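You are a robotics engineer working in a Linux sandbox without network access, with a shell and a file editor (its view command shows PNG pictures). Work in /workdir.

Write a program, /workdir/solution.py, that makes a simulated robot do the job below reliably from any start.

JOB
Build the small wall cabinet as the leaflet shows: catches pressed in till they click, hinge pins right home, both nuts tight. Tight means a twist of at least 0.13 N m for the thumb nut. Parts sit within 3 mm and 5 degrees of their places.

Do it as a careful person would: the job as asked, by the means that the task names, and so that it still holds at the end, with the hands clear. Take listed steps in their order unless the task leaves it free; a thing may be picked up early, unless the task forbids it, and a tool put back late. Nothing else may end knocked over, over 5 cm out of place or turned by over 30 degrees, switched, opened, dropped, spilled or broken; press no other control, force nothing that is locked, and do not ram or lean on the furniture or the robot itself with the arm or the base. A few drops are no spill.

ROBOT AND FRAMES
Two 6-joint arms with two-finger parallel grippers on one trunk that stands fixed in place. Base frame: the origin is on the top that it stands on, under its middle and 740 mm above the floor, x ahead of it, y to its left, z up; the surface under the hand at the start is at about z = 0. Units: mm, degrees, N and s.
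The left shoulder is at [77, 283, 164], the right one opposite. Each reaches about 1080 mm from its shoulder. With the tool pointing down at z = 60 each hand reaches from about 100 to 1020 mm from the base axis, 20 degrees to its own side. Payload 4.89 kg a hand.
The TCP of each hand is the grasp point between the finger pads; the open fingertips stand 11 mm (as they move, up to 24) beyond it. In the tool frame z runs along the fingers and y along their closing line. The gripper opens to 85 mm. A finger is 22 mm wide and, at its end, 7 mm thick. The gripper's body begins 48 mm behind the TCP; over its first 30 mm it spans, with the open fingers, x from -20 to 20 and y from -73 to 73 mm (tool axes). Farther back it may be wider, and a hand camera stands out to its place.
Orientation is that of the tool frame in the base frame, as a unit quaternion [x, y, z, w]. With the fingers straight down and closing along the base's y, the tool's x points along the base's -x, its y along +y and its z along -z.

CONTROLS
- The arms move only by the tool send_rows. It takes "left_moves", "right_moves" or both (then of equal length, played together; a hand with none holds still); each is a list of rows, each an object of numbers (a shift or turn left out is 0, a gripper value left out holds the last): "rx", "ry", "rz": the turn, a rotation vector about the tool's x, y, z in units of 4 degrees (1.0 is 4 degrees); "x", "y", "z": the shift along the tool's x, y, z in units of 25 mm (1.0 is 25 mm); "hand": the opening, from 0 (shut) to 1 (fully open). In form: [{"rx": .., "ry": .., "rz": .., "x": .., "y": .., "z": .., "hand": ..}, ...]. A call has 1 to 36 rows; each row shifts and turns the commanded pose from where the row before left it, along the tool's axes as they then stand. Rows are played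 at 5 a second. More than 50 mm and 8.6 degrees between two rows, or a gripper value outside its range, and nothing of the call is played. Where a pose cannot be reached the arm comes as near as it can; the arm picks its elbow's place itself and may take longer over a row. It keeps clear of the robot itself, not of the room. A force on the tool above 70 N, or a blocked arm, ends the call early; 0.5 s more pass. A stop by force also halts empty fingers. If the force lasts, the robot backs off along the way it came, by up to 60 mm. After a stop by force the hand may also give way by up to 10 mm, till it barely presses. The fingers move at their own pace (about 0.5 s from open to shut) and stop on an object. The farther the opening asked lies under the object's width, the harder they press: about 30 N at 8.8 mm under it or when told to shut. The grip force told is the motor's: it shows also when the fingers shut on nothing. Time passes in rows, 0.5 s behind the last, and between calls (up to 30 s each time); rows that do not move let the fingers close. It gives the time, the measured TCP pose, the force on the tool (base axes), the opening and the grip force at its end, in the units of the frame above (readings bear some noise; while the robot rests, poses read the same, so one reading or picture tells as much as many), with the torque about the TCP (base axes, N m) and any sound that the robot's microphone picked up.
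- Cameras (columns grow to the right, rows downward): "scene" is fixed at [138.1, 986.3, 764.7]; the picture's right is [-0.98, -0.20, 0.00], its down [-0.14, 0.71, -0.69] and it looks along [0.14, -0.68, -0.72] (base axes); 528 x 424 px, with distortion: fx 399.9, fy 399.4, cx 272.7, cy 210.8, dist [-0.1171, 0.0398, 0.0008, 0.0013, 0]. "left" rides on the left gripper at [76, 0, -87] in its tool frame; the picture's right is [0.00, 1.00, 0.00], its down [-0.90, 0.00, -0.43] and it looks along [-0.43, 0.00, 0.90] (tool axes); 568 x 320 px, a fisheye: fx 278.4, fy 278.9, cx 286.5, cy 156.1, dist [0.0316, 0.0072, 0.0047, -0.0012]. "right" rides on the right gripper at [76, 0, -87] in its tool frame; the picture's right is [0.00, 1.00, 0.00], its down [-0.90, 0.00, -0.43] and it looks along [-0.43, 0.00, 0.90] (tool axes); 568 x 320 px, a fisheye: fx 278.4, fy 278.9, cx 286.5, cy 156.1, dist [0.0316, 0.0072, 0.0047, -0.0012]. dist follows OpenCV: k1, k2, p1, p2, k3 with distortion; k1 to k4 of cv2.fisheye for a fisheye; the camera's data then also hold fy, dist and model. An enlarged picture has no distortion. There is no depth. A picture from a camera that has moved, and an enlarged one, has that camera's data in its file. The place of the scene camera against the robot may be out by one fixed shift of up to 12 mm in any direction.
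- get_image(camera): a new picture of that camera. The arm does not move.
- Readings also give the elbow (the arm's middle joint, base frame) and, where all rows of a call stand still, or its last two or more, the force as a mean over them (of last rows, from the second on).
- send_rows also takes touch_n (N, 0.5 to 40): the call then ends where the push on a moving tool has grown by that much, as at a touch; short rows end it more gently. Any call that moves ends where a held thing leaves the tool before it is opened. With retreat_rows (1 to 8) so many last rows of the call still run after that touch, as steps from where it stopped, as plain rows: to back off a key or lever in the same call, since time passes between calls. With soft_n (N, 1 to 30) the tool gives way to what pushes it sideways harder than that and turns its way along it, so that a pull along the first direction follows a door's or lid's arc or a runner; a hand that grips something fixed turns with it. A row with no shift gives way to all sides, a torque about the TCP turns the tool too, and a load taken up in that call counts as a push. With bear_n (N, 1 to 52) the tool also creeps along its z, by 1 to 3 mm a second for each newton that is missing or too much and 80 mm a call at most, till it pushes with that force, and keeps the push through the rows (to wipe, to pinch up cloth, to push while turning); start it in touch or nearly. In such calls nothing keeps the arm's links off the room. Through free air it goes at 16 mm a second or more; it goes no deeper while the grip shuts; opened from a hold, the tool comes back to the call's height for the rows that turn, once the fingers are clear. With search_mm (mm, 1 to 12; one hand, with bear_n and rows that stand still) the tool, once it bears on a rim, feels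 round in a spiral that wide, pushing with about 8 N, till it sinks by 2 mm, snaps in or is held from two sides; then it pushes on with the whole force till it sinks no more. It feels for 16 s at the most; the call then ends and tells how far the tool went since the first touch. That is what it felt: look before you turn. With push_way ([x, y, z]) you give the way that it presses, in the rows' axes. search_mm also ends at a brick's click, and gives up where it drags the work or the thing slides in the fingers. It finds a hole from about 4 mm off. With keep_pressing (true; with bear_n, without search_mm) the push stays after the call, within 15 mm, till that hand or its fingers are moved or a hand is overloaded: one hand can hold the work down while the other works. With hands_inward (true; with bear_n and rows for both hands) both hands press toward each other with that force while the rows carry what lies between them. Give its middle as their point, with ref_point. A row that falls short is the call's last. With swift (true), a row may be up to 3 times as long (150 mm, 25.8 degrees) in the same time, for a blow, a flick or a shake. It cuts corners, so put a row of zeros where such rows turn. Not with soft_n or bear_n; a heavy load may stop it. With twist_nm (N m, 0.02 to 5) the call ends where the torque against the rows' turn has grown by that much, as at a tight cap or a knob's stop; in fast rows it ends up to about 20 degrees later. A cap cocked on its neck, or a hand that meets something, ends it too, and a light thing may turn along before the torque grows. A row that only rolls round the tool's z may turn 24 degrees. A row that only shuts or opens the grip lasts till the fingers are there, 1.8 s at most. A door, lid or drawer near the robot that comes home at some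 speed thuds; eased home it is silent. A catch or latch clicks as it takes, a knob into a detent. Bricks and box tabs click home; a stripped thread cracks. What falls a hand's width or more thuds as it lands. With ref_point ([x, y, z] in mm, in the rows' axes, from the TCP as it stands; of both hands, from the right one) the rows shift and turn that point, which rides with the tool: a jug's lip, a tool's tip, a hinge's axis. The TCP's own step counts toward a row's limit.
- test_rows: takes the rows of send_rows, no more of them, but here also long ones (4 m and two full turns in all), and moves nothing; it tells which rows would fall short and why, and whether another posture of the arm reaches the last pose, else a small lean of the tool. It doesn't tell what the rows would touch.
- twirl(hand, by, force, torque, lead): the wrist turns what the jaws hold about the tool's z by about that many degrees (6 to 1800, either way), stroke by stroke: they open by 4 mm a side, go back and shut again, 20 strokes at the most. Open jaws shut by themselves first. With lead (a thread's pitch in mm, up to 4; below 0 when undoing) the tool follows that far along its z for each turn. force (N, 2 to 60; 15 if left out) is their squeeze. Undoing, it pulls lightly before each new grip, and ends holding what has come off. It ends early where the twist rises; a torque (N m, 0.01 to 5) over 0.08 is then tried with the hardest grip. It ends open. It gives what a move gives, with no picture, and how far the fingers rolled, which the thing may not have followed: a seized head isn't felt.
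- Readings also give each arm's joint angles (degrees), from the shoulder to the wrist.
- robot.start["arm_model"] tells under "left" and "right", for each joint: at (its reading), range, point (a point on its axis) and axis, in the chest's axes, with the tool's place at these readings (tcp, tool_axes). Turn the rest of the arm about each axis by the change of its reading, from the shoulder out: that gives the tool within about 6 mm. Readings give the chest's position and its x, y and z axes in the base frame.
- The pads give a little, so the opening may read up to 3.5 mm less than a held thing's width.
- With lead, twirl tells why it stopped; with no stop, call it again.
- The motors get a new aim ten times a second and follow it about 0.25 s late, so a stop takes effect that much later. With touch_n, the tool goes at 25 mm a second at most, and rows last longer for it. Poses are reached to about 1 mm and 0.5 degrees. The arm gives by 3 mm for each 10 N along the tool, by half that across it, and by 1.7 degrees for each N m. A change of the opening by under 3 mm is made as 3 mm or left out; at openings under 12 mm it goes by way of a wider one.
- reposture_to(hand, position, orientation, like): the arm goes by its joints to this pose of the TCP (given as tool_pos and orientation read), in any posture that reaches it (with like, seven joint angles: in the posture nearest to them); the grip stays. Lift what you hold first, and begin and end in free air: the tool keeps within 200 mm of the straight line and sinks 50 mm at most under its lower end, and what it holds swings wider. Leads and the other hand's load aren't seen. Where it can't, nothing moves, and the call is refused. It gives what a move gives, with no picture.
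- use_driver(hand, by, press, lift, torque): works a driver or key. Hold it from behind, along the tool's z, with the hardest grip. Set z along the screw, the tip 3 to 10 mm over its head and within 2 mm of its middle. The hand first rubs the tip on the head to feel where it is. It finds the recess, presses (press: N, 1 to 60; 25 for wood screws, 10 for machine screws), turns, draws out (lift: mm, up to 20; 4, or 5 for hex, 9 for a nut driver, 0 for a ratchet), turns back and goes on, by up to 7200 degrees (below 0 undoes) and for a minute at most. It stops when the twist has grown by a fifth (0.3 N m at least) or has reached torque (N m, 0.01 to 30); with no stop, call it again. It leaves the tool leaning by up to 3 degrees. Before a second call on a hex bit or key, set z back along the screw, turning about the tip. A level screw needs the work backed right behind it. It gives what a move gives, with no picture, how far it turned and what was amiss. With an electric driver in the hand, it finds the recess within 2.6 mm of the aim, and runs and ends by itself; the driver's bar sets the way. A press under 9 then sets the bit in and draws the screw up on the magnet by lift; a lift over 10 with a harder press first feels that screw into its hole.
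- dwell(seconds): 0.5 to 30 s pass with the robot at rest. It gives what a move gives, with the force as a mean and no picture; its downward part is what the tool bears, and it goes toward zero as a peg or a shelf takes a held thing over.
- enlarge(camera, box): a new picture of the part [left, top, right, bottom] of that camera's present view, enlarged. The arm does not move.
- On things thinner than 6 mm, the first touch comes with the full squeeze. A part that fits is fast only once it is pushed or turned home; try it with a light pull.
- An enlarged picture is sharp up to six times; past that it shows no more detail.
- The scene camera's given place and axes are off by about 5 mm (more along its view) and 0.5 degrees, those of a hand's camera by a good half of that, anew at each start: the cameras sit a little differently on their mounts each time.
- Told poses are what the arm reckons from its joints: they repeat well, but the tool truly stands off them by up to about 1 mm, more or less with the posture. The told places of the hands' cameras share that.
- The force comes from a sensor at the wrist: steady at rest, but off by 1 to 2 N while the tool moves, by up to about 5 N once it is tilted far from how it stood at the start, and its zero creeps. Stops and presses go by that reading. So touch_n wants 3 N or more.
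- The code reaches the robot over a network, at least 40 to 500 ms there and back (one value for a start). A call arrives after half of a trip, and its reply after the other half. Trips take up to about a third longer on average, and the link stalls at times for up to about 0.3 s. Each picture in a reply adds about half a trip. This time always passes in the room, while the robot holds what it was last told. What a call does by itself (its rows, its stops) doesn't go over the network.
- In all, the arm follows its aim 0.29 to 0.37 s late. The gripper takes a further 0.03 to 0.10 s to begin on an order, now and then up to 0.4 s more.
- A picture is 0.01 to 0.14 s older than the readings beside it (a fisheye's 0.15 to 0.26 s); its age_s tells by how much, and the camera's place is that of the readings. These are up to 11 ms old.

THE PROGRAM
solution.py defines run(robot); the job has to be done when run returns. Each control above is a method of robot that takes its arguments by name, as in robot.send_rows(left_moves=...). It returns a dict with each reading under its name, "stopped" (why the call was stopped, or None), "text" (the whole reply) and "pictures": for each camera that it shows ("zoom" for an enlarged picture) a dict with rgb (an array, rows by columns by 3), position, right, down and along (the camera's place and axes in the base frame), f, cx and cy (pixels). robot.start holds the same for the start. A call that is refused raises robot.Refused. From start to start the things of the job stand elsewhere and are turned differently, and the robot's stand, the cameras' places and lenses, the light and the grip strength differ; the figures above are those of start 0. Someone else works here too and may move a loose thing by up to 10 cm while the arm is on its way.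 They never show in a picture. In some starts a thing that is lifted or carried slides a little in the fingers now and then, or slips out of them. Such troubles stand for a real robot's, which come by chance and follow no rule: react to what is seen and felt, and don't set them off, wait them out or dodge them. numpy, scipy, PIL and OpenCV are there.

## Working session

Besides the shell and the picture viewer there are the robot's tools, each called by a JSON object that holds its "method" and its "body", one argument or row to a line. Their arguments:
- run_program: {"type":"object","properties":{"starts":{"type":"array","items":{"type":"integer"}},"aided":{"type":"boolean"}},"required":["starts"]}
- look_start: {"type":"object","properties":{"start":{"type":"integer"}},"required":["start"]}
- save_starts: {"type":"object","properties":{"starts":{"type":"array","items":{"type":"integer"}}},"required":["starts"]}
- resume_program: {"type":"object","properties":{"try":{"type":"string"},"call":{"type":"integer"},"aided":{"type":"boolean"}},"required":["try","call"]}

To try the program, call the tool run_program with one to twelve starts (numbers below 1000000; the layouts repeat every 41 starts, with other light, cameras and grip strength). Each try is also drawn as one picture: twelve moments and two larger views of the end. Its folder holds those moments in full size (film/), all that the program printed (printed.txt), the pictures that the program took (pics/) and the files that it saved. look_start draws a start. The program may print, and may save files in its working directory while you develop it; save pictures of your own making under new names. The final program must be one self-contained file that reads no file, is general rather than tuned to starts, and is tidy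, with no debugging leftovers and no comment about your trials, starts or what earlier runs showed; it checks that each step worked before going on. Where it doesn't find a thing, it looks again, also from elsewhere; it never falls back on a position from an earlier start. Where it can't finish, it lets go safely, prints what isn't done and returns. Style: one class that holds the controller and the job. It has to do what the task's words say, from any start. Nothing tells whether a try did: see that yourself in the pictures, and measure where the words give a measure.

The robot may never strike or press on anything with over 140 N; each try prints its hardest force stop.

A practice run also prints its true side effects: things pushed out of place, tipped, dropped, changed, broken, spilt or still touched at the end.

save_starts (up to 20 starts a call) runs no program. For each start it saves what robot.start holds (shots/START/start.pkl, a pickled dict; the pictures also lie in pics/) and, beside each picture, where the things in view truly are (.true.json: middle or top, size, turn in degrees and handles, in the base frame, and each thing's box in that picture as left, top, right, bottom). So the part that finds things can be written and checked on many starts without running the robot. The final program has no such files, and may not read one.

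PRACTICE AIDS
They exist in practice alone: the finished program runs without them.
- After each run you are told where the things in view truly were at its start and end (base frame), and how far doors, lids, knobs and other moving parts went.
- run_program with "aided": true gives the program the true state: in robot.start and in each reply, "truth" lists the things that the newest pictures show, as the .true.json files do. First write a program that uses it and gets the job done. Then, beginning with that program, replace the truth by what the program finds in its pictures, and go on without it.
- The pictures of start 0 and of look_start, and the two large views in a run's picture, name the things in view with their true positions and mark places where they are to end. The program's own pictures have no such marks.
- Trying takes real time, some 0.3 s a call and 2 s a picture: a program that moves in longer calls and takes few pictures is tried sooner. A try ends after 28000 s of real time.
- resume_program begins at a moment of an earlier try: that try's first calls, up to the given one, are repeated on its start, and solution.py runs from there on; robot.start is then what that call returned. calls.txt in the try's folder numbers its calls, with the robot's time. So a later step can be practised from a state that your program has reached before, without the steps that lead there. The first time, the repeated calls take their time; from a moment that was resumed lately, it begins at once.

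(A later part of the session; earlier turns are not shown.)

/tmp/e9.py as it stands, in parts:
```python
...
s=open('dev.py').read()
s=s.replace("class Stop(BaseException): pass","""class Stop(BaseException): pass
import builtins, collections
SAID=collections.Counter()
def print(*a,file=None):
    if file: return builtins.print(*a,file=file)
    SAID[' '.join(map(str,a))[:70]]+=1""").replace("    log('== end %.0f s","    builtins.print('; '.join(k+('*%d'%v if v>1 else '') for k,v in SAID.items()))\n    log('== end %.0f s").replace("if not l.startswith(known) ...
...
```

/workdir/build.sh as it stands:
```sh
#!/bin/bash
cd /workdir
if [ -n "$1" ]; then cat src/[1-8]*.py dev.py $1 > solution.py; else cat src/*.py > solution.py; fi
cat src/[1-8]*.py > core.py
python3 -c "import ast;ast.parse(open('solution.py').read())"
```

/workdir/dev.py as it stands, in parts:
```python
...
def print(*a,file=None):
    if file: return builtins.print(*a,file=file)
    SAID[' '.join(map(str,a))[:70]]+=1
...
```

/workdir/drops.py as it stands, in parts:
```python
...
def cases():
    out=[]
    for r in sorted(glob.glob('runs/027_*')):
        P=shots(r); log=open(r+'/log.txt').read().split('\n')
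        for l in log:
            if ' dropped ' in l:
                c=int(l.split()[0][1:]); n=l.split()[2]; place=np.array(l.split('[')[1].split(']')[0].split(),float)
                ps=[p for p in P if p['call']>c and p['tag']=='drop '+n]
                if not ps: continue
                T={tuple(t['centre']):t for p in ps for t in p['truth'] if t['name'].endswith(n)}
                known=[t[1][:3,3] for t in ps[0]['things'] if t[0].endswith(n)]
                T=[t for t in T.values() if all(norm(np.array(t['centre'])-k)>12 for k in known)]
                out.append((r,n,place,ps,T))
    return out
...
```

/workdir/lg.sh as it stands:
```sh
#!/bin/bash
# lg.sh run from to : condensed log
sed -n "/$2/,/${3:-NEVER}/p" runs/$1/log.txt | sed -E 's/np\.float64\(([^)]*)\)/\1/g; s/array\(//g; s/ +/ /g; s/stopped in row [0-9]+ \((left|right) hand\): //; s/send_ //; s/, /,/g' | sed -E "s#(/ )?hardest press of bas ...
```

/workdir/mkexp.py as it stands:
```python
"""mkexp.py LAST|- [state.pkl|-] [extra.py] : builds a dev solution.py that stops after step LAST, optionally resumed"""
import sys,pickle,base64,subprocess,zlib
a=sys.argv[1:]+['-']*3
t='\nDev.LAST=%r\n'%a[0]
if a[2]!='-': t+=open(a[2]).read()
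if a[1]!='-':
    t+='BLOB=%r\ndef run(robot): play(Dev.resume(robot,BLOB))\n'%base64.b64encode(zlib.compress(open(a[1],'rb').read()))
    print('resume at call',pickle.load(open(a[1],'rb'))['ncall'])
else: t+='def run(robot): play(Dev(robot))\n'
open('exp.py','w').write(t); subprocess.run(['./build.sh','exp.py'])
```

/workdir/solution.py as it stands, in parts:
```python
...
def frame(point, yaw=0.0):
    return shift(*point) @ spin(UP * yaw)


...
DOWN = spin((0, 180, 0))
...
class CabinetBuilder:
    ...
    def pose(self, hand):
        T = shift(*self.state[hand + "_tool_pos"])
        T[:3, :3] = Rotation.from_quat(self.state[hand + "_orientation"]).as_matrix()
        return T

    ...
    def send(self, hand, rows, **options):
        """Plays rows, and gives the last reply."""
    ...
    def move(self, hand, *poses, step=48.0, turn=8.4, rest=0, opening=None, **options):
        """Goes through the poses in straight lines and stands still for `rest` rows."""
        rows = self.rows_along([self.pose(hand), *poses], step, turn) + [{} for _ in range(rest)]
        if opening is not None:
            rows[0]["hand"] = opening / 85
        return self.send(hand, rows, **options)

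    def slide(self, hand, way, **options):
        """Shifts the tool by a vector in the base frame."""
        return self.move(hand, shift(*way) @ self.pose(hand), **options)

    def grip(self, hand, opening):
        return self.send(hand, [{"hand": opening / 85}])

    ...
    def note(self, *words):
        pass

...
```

View /workdir/view/a.png

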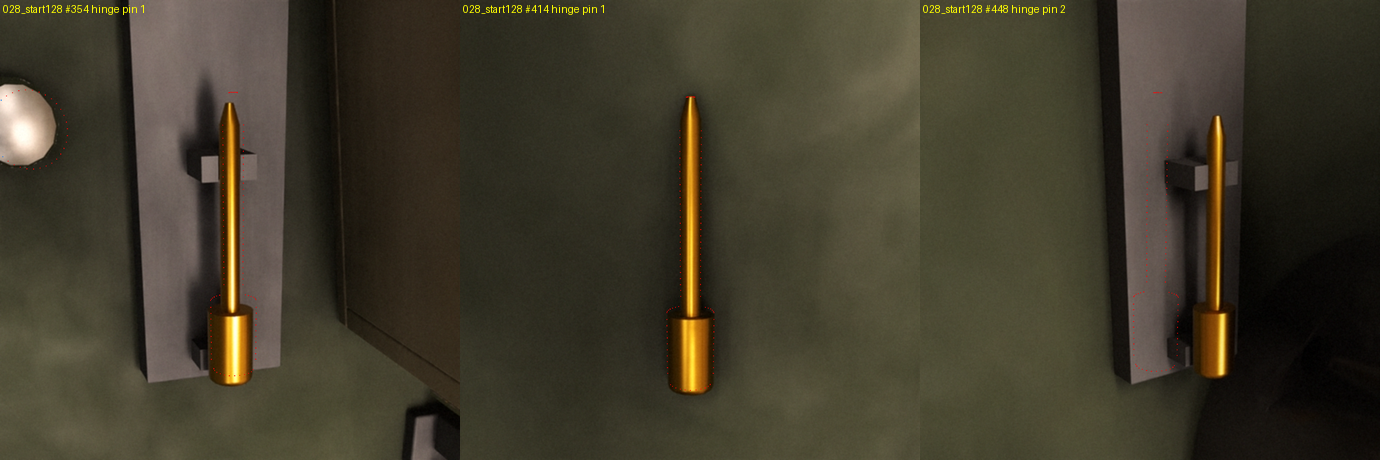

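```bash
cd /workdir && W=150 ./lg.sh 028_start128 "== hinge pin 1" "== spacer 1" | grep -v " test \| hinge 0\|touch_n=8" | cut -c1-110 | sed -n '6,40p'; echo; for r in 028_start134 028_start140; do W=150 ./lg.sh $r "== hinge pin 1" "== spacer 1" | grep -v " test \| hinge 0\|touch_n=8" | cut -c1-110 | head -42; done
```

```text
#372 pin 29.41 [-29.4 0.23 1.04] [ 3.3 -0.3 -3.1]
#374 pin 28.11 [-28.03 2.42 1.03] [ 4.6 -1.6 -3.9]
#381 pin 51.3 [-51.27 2.22 -0.21] [4.1 0.4 0.4]
#388 pin 49.95 [-49.92 2.23 -0.72] [2.1 0. 1.7]
#395 pin 51.27 [-51.2 3.88 -0.51] [ 5.9 -0.2 0.1]
#409 down -1.23
#411 SETBACK hinge pin 1 the pin did not go home
#413 pick pin left 871 lean 0 at [-29. -0. 20.]
#414 pin examine [(0.8,0.39,[ 154.3,-199.7,4.7]),90.1,-4.4)]
#419 grip 11.5 [0.3 0.9 0.8] [-0.59 0.36 0.37]
#429 pin 43.69 [-43.69 0.02 0.41] [ 0.7 -0.1 -1.7]
#431 pin 29.15 [-29.15 -0.44 0.73] [0.7 1.3 0.1]
#433 pin 8.44 [-8.44 -0.12 0.56] [ 1.5 1. -0.6]
#435 pin -0.43 [0.43 0.51 0.37] [ 5.1 -0.8 -0.7]
== hinge pin 2 at call 438,916 s,cpu 199
#447 pick pin left 760 lean 33 at [-29. -0. 20.]
#448 pin examine []
#451 pin examine [(19.3,0.51,[148.5,336.1,24. ]),-91.8,0.0)]
#451 SETBACK hinge pin 2 the pin was not where it had been seen
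#501 SETBACK hinge pin 2 no hand can take the pin
#541 SETBACK hinge pin 2 no hand can take the pin
#577 SETBACK hinge pin 2 no hand can take the pin
#613 SETBACK hinge pin 2 no hand can take the pin
#649 SETBACK hinge pin 2 no hand can take the pin
== spacer 1 at call 650,1306 s,cpu 379

== hinge pin 1 at call 382,795 s,cpu 191
#384 pick pin left 870 lean 0 at [-29. -0. 20.]
#385 pin examine [(2.8,0.36,[221.6,113. ,24. ]),89.2,0.0)]
#391 grip 11.5 [-0.8 0.8 1. ] [-0.2 -0.22 -0.24]
#402 pin 42.94 [-42.94 -0.11 0.26] [-1. 0.2 0. ]
#404 pin 28.66 [-28.66 -0.3 0.48] [-0.7 0.9 -0.2]
#406 pin 9.32 [-9.32 0.16 0.51] [-1.8 1.3 -2.1]
#408 pin 1.33 [-1.33 -0.45 0.52] [-2.2 3.6 -3.1]
== hinge pin 2 at call 411,850 s,cpu 194
#413 pick pin left 821 lean 33 at [-29. -0. 20.]
#414 pin examine [(2.4,0.45,[216.2,434.3,24. ]),-87.5,0.0)]
#420 grip 11.5 [ 1.4 -3.3 12.5] [ 0.09 0.6 -3.22]
#430 pin 42.84 [-42.83 0.83 0.58] [-1.6 0.5 -0.2]
#432 pin 32.96 [-32.96 0.1 0.24] [-2.3 -3.6 -0.6]
#434 pin 31.96 [-31.9 2.21 0.94] [-2.9 -2.9 -0.8]
#441 pin 42.88 [-42.88 0.26 1.38] [-2.6 -0.1 -3. ]
#443 pin 36.35 [-36.34 0.94 0.35] [-3.4 -3.4 -0.1]
#452 pin 51.23 [-51.2 2.06 -0.79] [-1.9 -4.1 0.7]
#459 pin 43.45 [-43.44 0.16 0.88] [-1.2 -0.4 -3.1]
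#461 pin 38.65 [-38.63 1.46 0.26] [-3.1 -3.3 0.2]
#471 down -0.43
#473 SETBACK hinge pin 2 the pin did not go home
#475 pick pin left 871 lean 0 at [-29. -0. 20.]
#476 pin examine [(1.3,0.39,[180.7,-23.5,4.8]),-179.7,-4.4)]
#485 grip 11.5 [-0.9 1.1 1.3] [-0.01 0.14 0.25]
#499 pin 43.11 [-43.11 0.12 0.16] [-2.6 0.2 -0.7]
#501 pin 29.23 [-29.23 -0.06 -0.11] [-1.6 0.4 -0.4]
#503 pin 7.8 [-7.8 -0.39 0.12] [-1.4 0.3 -0.7]
#505 pin -2.79 [ 2.79 -0.74 0.14] [-2.4 -4.2 -0.5]
== spacer 1 at call 508,1023 s,cpu 205
== hinge pin 1 at call 412,622 s,cpu 248
#414 pick pin left 868 lean 0 at [-29. -0. 20.]
#415 pin examine [(1.2,0.55,[214.7,11.3,24. ]),90.8,0.0)]
#420 grip 11.9 [ 0.2 -0.2 1.2] [ 0.3 -0.15 0.31]
#430 pin 43.68 [-43.68 -0.41 0.53] [-0.1 0.6 0.2]
#432 pin 29.71 [-29.71 -0.57 0.49] [-0.8 0.3 0.1]
#434 pin 9.06 [-9.06 0.04 0.63] [0.2 0.5 0.5]
#436 pin 1.6 [-1.59 -0.6 0.21] [-1.4 4.3 0.8]
== hinge pin 2 at call 439,670 s,cpu 252
#441 pick pin left 797 lean 33 at [-29. -0. 20.]
#442 pin examine [(3.3,0.54,[214.1,333.2,24.1]),-90.2,0.0)]
#444 SETBACK hinge pin 2 the hand met something
#449 pick pin right 799 lean 0 at [-29. -0. 20.]
#450 pin examine [(1.7,0.62,[215.8,332.8,24. ]),-89.8,0.0)]
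#455 grip 11.9 [-0.1 0.1 0.1] [-0.21 -0.08 0.03]
#465 pin 42.93 [-42.93 0.04 0.49] [-2.7 0. -1. ]
#467 pin 28.83 [-28.83 0.08 0.09] [-1.2 -0.2 -2.1]
#469 pin 8.71 [-8.71 -0.11 -0.01] [-1.2 0.1 -1.7]
#471 pin -2.89 [ 2.89 0.14 -0.01] [-0.9 -3.4 -1.4]
== spacer 1 at call 474,742 s,cpu 256
```

```bash
cd /workdir && grep -B3 "LOST" runs/0*/log.txt | sed -E 's/np\.float64\(([^)]*)\)/\1/g; s/array\(//g; s/ +/ /g; s/runs\///; s/\/log.txt//' | cut -c1-200; cat runs/0[12]*/log.txt | grep -c " grip "; cat runs/0*/log.txt | grep " held " | awk '{print}' | python3 -c "
import sys,re
n=0;b=[]
for l in sys.stdin:
    v=[float(x) for x in re.findall(r'-?\d+\.\d*',l)]
    if 'door' in l or len(v)<6: continue
    n+=1
    if v[0]>.75 and (max(map(abs,v[1:4]))>2 or max(map(abs,v[4:]))>2): b.append(l.strip()[:70])
print(n,len(b)); print('\n'.join(b[:30]))"
```

```text
019_start9- #79 130s send_ r touch_n=6 [116.5, 82.6, 25.0] F [-2.5, 2.5, 0.0] T [-0.26, -0.26, 0.44] w 28.3 | 
019_start9-#80 grip 14.0 [-2.3 2. -0.5] [ 0.02 0.34 -0.13]
019_start9- #84 136s send_ r [161.5, 102.5, 96.5] F [-1.8, 2.3, -0.5] T [-0.29, -0.16, 0.34] w 0.0 | stopped in row 6 (right hand): the held thing left the tool; the commanded pose is now the measured
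019_start9:#84 LOST lying catch [161.5 102.5 96.5]
--
019_start9- #310 613s send_ r touch_n=6 [407.9, -38.8, 65.6] F [-1.1, 0.2, 2.3] T [-0.05, -0.18, 0.02] w 20.0 | 
019_start9-#311 grip 6.0 [-1.5 0.5 2.8] [-0.26 0.41 0.47]
019_start9- #313 616s send_ r [407.5, -39.4, 169.6] F [-0.8, -0.4, 1.8] T [0.04, -0.13, 0.01] w 0.0 | stopped in row 5 (right hand): the held thing left the tool; the commanded pose is now the measure
019_start9:#313 LOST divider [407.5 -39.4 169.6]
--
023_start1- #130 310s send_ r touch_n=6 [189.7, -89.3, 24.5] F [-0.2, 0.9, 0.3] T [-0.07, 0.03, 0.01] w 28.4 | 
023_start1-#131 grip 14.0 [-0.5 0.9 0.3] [-0.19 0.03 0.38]
023_start1- #135 318s send_ r [147.3, -2.4, 95.2] F [0.0, -0.2, 0.6] T [0.02, -0.03, -0.05] w 0.0 | stopped in row 8 (right hand): the held thing left the tool; the commanded pose is now the measured 
023_start1:#135 LOST lying catch [147.3 -2.4 95.2]
--
023_start23-#821 cabinet 0.74 0.59 [424.3 61.58 -0.69] -102.56
023_start23-#821 SETBACK nut 2 the cabinet was not found
023_start23- #823 1792s send_ l [298.5, -99.2, 340.3] F [0.1, -0.7, 0.2] T [0.1, 0.03, 0.0] w 0.0 | heard: thud / stopped in row 6 (left hand): the held thing left the tool; the commanded pose is now 
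023_start23:#823 LOST nut [298.5 -99.2 340.3]
--
023_start25- #492 948s send_ l touch_n=6 [448.0, 328.2, 30.7] F [-0.4, -0.3, 0.6] T [0.04, -0.07, 0.01] w 28.4 | 
023_start25-#493 grip 13.1 [-0.3 -0.3 0.8] [-0.6 -0.1 -0.36]
023_start25- #497 954s send_ l [486.7, 237.7, 186.1] F [-0.8, -0.7, 0.2] T [0.08, -0.12, -0.01] w 0.0 | heard: thud / stopped in row 5 (left hand): the held thing left the tool; the commanded pose is 
023_start25:#497 LOST spacer [486.7 237.7 186.1]
--
025_start47- #330 654s send_ l touch_n=6 [207.7, -292.5, 25.5] F [0.8, 0.1, -0.8] T [-0.01, 0.11, 0.01] w 30.4 | 
025_start47-#331 grip 16.0 [ 0.9 -0.1 -0.7] [-0.31 0.46 0.22]
025_start47- #333 659s send_ l [207.4, -293.2, 130.0] F [0.6, 0.3, -0.3] T [-0.03, 0.09, 0.0] w 0.0 | stopped in row 6 (left hand): the held thing left the tool; the commanded pose is now the measured
025_start47:#333 LOST bar [ 207.4 -293.2 130. ]
--
027_start10- #59 137s send_ r touch_n=6 [228.4, 204.9, 36.1] F [-0.3, 0.2, 0.6] T [-0.04, -0.04, 0.0] w 24.4 | 
027_start10-#60 grip 13.6 [-0.1 0.1 0.2] [-0.15 0.12 0.09]
027_start10- #62 141s send_ r [227.9, 204.4, 140.2] F [0.0, -0.1, -0.3] T [0.03, 0.01, -0.01] w 0.0 | stopped in row 6 (right hand): the held thing left the tool; the commanded pose is now the measure
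027_start10:#62 LOST standing catch [227.9 204.4 140.2]
--
028_start123- #667 1673s send_ r [252.9, 158.5, 127.1] F [-0.7, -0.4, -5.6] T [0.02, 0.03, 0.2] w 12.0 | stops so far: 6, the hardest at 85 N
028_start123-#668 hinge 0.42 0.28 0.19 [ 7.77 16.03] -105.97 0.39
028_start123- #670 1678s send_ r [384.5, 316.6, 250.2] F [0.0, -0.6, -1.0] T [0.13, -0.03, 0.02] w 0.0 | heard: thud / stops so far: 6, the hardest at 85 N / stopped in row 13 (right hand): the held t
028_start123:#670 LOST pin [384.5 316.6 250.2]
--
028_start131- #414 991s send_ l touch_n=6 [134.0, -35.1, 29.8] F [0.0, -0.4, 0.0] T [0.07, 0.02, 0.03] w 25.2 | 
028_start131-#415 grip 12.8 [ 0. -0.6 -0.4] [-0.17 -0.34 0.45]
028_start131- #419 1000s send_ l [272.3, -63.8, 184.6] F [0.0, -0.4, 0.0] T [0.07, -0.01, 0.02] w 0.0 | heard: thud / stopped in row 8 (left hand): the held thing left the tool; the commanded pose is 
028_start131:#419 LOST spacer [272.3 -63.8 184.6]
--
028_start145- #196 383s send_ r touch_n=6 [337.3, -73.6, 65.9] F [0.0, -0.4, 0.8] T [0.05, 0.01, 0.01] w 16.7 | 
028_start145-#197 grip 5.9 [ 0.1 -0.5 0.6] [-0.41 0.32 0.08]
028_start145- #199 387s send_ r [336.9, -73.7, 163.3] F [-0.1, -0.1, 0.2] T [0.01, -0.03, 0.01] w 0.0 | stopped in row 3 (right hand): the held thing left the tool; the commanded pose is now the measu
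028_start145:#199 LOST divider [336.9 -73.7 163.3]
--
028_start149-#899 grip 14.0 [ 0.6 -0.2 -0.6] [-0.19 0.49 0.12]
028_start149- #900 2197s send_ l [198.5, -153.6, 43.8] F [0.8, 0.3, -1.1] T [-0.04, 0.13, 0.02] w 14.0 | stops so far: 6, the hardest at 85 N
028_start149- #901 2199s send_ l [198.4, -153.6, 134.1] F [0.7, 0.1, -1.0] T [-0.03, 0.11, 0.02] w 0.0 | heard: thud / stops so far: 6, the hardest at 85 N / stopped in row 5 (left hand): the held thi
028_start149:#901 LOST spacer [ 198.4 -153.6 134.1]
653
223 51
#133 269s send_rows l {'bear_n': 8, 'search_mm': 3.0} [505.6, 201.1, 1
#159 321s send_rows l {'bear_n': 8, 'search_mm': 3.0} [525.9, 105.1, 1
#95 214s send_ l bear_n=12 search_mm=3.5 [454.2, 191.9, 96.7] F [0.1, 
#84 136s send_ r  [161.5, 102.5, 96.5] F [-1.8, 2.3, -0.5] T [-0.29, -
#313 616s send_ r  [407.5, -39.4, 169.6] F [-0.8, -0.4, 1.8] T [0.04, 
#71 133s send_ l bear_n=12 search_mm=3.5 [474.6, 37.5, 96.6] F [-0.3, 
#467 810s send_ r bear_n=8.0 search_mm=3.5 [499.5, 200.1, 127.1] F [0.
#135 318s send_ r  [147.3, -2.4, 95.2] F [0.0, -0.2, 0.6] T [0.02, -0.
#239 547s send_ r bear_n=12 search_mm=3.5 [497.8, 251.1, 97.2] F [0.0,
#731 1524s send_ r bear_n=8.0 search_mm=3.5 [505.8, 216.0, 154.6] F [0
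#79 167s send_ r bear_n=12 search_mm=3.5 [223.3, 18.4, 96.9] F [0.6, 0
#172 389s send_ l bear_n=12 search_mm=3.5 [410.1, 24.4, 97.4] F [-0.6,
#494 1020s send_ r bear_n=8.0 search_mm=3.5 [383.7, 18.3, 111.3] F [0.
#88 163s send_ l bear_n=12 search_mm=3.5 [533.3, 115.2, 96.7] F [0.2, 
#154 296s send_ l bear_n=12 search_mm=3.5 [497.5, 299.4, 97.1] F [0.9,
#153 346s send_ r bear_n=12 search_mm=3.5 [524.2, 118.6, 95.7] F [0.3,
#823 1792s send_ l  [298.5, -99.2, 340.3] F [0.1, -0.7, 0.2] T [0.1, 0
#107 206s send_ l bear_n=12 search_mm=3.5 [497.8, 173.8, 96.8] F [1.0,
#497 954s send_ l  [486.7, 237.7, 186.1] F [-0.8, -0.7, 0.2] T [0.08, 
#88 168s send_ l bear_n=12 search_mm=3.5 [500.7, 71.8, 97.1] F [0.6, -
#160 301s send_ l bear_n=12 search_mm=3.5 [511.7, 258.9, 97.1] F [0.6,
#138 328s send_ l bear_n=12 search_mm=3.5 [470.5, 52.0, 97.9] F [-0.9,
#100 237s send_ r bear_n=12 search_mm=3.5 [456.1, 269.4, 97.5] F [0.1,
#172 400s send_ r bear_n=12 search_mm=3.5 [268.7, 254.6, 97.1] F [0.5,
#109 197s send_ l bear_n=12 search_mm=3.5 [473.5, 331.7, 97.2] F [0.0,
#486 854s send_ r bear_n=8.0 search_mm=3.5 [480.9, 293.0, 152.0] F [-1
#343   held bar 0.81 [ 0.7 -0.1  2.1] [-0.5 -0.1]
#333 659s send_ l  [207.4, -293.2, 130.0] F [0.6, 0.3, -0.3] T [-0.03,
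#62 141s send_ r  [227.9, 204.4, 140.2] F [0.0, -0.1, -0.3] T [0.03, 0
#74 176s send_ l bear_n=12 search_mm=3.5 [473.7, 38.0, 95.8] F [1.1, 0
```

```bash
cd /workdir && cat > x_small.py <<'E'
class Small(Dev):
    def steps(s):
        yield 'small', s.small, ()
    def small(s):
        h='left'; s.move(h,frame((430,250,200),90)@DOWN,rest=3)
        for d in (0.1,0.3,0.6,1.2,-0.1,-0.3,-0.6,-1.2):
            out=[]
            for i in range(6):
                a=s.pose(h); s.slide(h,np.array([0,d,0]),rest=2); out.append(((s.pose(h)-a)[:3,3]-(0,d,0)).round(1).tolist())
            s.note(d,*out)
        out=[]
        for w in (20,30,20,10):
            a=s.pose(h); s.grip(h,w); out.append((s.pose(h)-a)[:3,3].round(1).tolist())
        s.note('grip',*out); out=[]
        for i in range(4):
            a=s.pose(h); s.send(h,[{}]*3); out.append((s.pose(h)-a)[:3,3].round(1).tolist())
        s.note('still',*out)
E
python3 mkexp.py small - x_small.py && sed -i 's/play(Dev(robot))/play(Small(robot))/' solution.py
```

```text
(no output)
```

{"method": "run_program", "body": {
  "starts": [0],
  "aided": true
}}

```text
start 0: the program ran to its end; ended at 79 s after 59 calls; force stops 0; side effects: none; picture: runs/030_start0/film.png
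truly, at the start (base frame, mm): small cabinet middle [398.0, 162.0, 46.0], turned -98.0 degrees; slotted shelf middle [392.0, -97.0, 42.0], turned 5.0 degrees; slotted shelf middle [395.0, -131.0, 42.0], turned 5.0 degrees; long divider middle [389.0, -62.0, 35.0], turned 5.0 degrees; guard rail middle [398.0, -167.0, 22.0], turned -85.0 degrees; guard rail middle [401.0, -202.0, 22.0], turned -85.0 degrees; guard rail middle [404.0, -236.0, 22.0], turned -85.0 degrees; small cabinet door middle [376.0, 544.0, 51.0], turned 172.0 degrees; hinge pin middle [221.0, 335.0, 24.0], turned 14.0 degrees; spacer middle [109.0, 164.0, 10.0], turned 66.0 degrees; hinge pin middle [216.0, 14.0, 24.0], turned 164.0 degrees; spacer middle [192.0, -186.0, 10.0], turned 131.0 degrees; pull bar middle [366.0, -319.0, 4.0], turned -7.0 degrees; magnet catch middle [141.0, 206.0, 7.0], turned 116.0 degrees; thumb nut middle [132.0, 263.0, 9.0], turned 129.0 degrees; magnet catch middle [219.0, 156.0, 12.0], turned -91.0 degrees
truly, at the end (base frame, mm): small cabinet middle [398.0, 162.0, 46.0], turned -98.0 degrees; slotted shelf middle [392.0, -97.0, 42.0], turned 5.0 degrees; slotted shelf middle [395.0, -131.0, 42.0], turned 5.0 degrees; long divider middle [389.0, -62.0, 35.0], turned 5.0 degrees; guard rail middle [398.0, -167.0, 22.0], turned -85.0 degrees; guard rail middle [401.0, -202.0, 22.0], turned -85.0 degrees; guard rail middle [404.0, -236.0, 22.0], turned -85.0 degrees; small cabinet door middle [376.0, 544.0, 51.0], turned 172.0 degrees; hinge pin middle [221.0, 335.0, 24.0], turned 14.0 degrees; spacer middle [109.0, 164.0, 10.0], turned 66.0 degrees; hinge pin middle [216.0, 14.0, 24.0], turned 164.0 degrees; spacer middle [192.0, -186.0, 10.0], turned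 131.0 degrees; pull bar middle [366.0, -319.0, 4.0], turned -7.0 degrees; magnet catch middle [141.0, 206.0, 7.0], turned 116.0 degrees; thumb nut middle [132.0, 263.0, 9.0], turned 129.0 degrees; magnet catch middle [219.0, 156.0, 12.0], turned -91.0 degrees
```

```bash
cd /workdir && cat runs/030_*/log.txt | sed 's/, /,/g' | cut -c1-200
```

```text
== small at call 1,1 s,cpu 1
#8 0.1 [0.0,-0.1,0.0] [0.0,-0.1,0.0] [0.0,-0.1,0.0] [0.0,-0.1,0.0] [0.0,-0.1,0.0] [0.0,-0.1,0.0]
#14 0.3 [-0.1,0.4,0.0] [0.0,-0.3,0.0] [0.0,-0.3,0.0] [0.0,-0.3,0.0] [-0.1,1.0,-0.4] [0.0,-0.3,0.0]
#20 0.6 [0.7,0.6,0.1] [0.0,-0.6,0.0] [-0.4,0.2,0.0] [0.0,-0.6,0.0] [-0.1,0.4,0.0] [0.2,0.4,0.1]
#26 1.2 [-0.5,-0.0,-0.1] [0.8,-0.4,-0.1] [-0.2,-0.1,-0.1] [0.0,-0.2,0.1] [-0.7,0.8,0.0] [1.1,-0.3,0.0]
#32 -0.1 [0.0,0.1,0.0] [0.0,0.1,0.0] [0.0,0.1,0.0] [0.0,0.1,0.0] [-0.9,-1.1,-0.2] [0.0,0.2,0.0]
#38 -0.3 [0.0,0.3,0.0] [0.0,0.3,0.0] [0.0,0.2,0.0] [0.1,-0.3,0.0] [0.0,0.3,0.0] [0.0,0.3,0.0]
#44 -0.6 [0.2,-0.5,0.0] [0.3,-0.4,0.0] [-0.1,0.6,0.0] [0.2,-0.3,-0.1] [0.0,0.6,0.0] [-0.8,-0.7,0.0]
#50 -1.2 [0.3,0.2,0.1] [0.3,0.1,0.1] [0.0,0.2,-0.4] [-0.6,-0.3,0.1] [0.0,0.7,-0.1] [0.2,-1.0,1.0]
#54 grip [0.0,0.0,-0.1] [0.0,0.0,-0.1] [0.0,0.0,0.0] [0.0,0.0,0.0]
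#58 still [0.0,0.0,0.0] [0.0,0.0,0.0] [0.0,0.0,0.0] [0.0,0.0,0.0]
== last at call 59,78 s,cpu 1
== end 78 s,cpu 1
```

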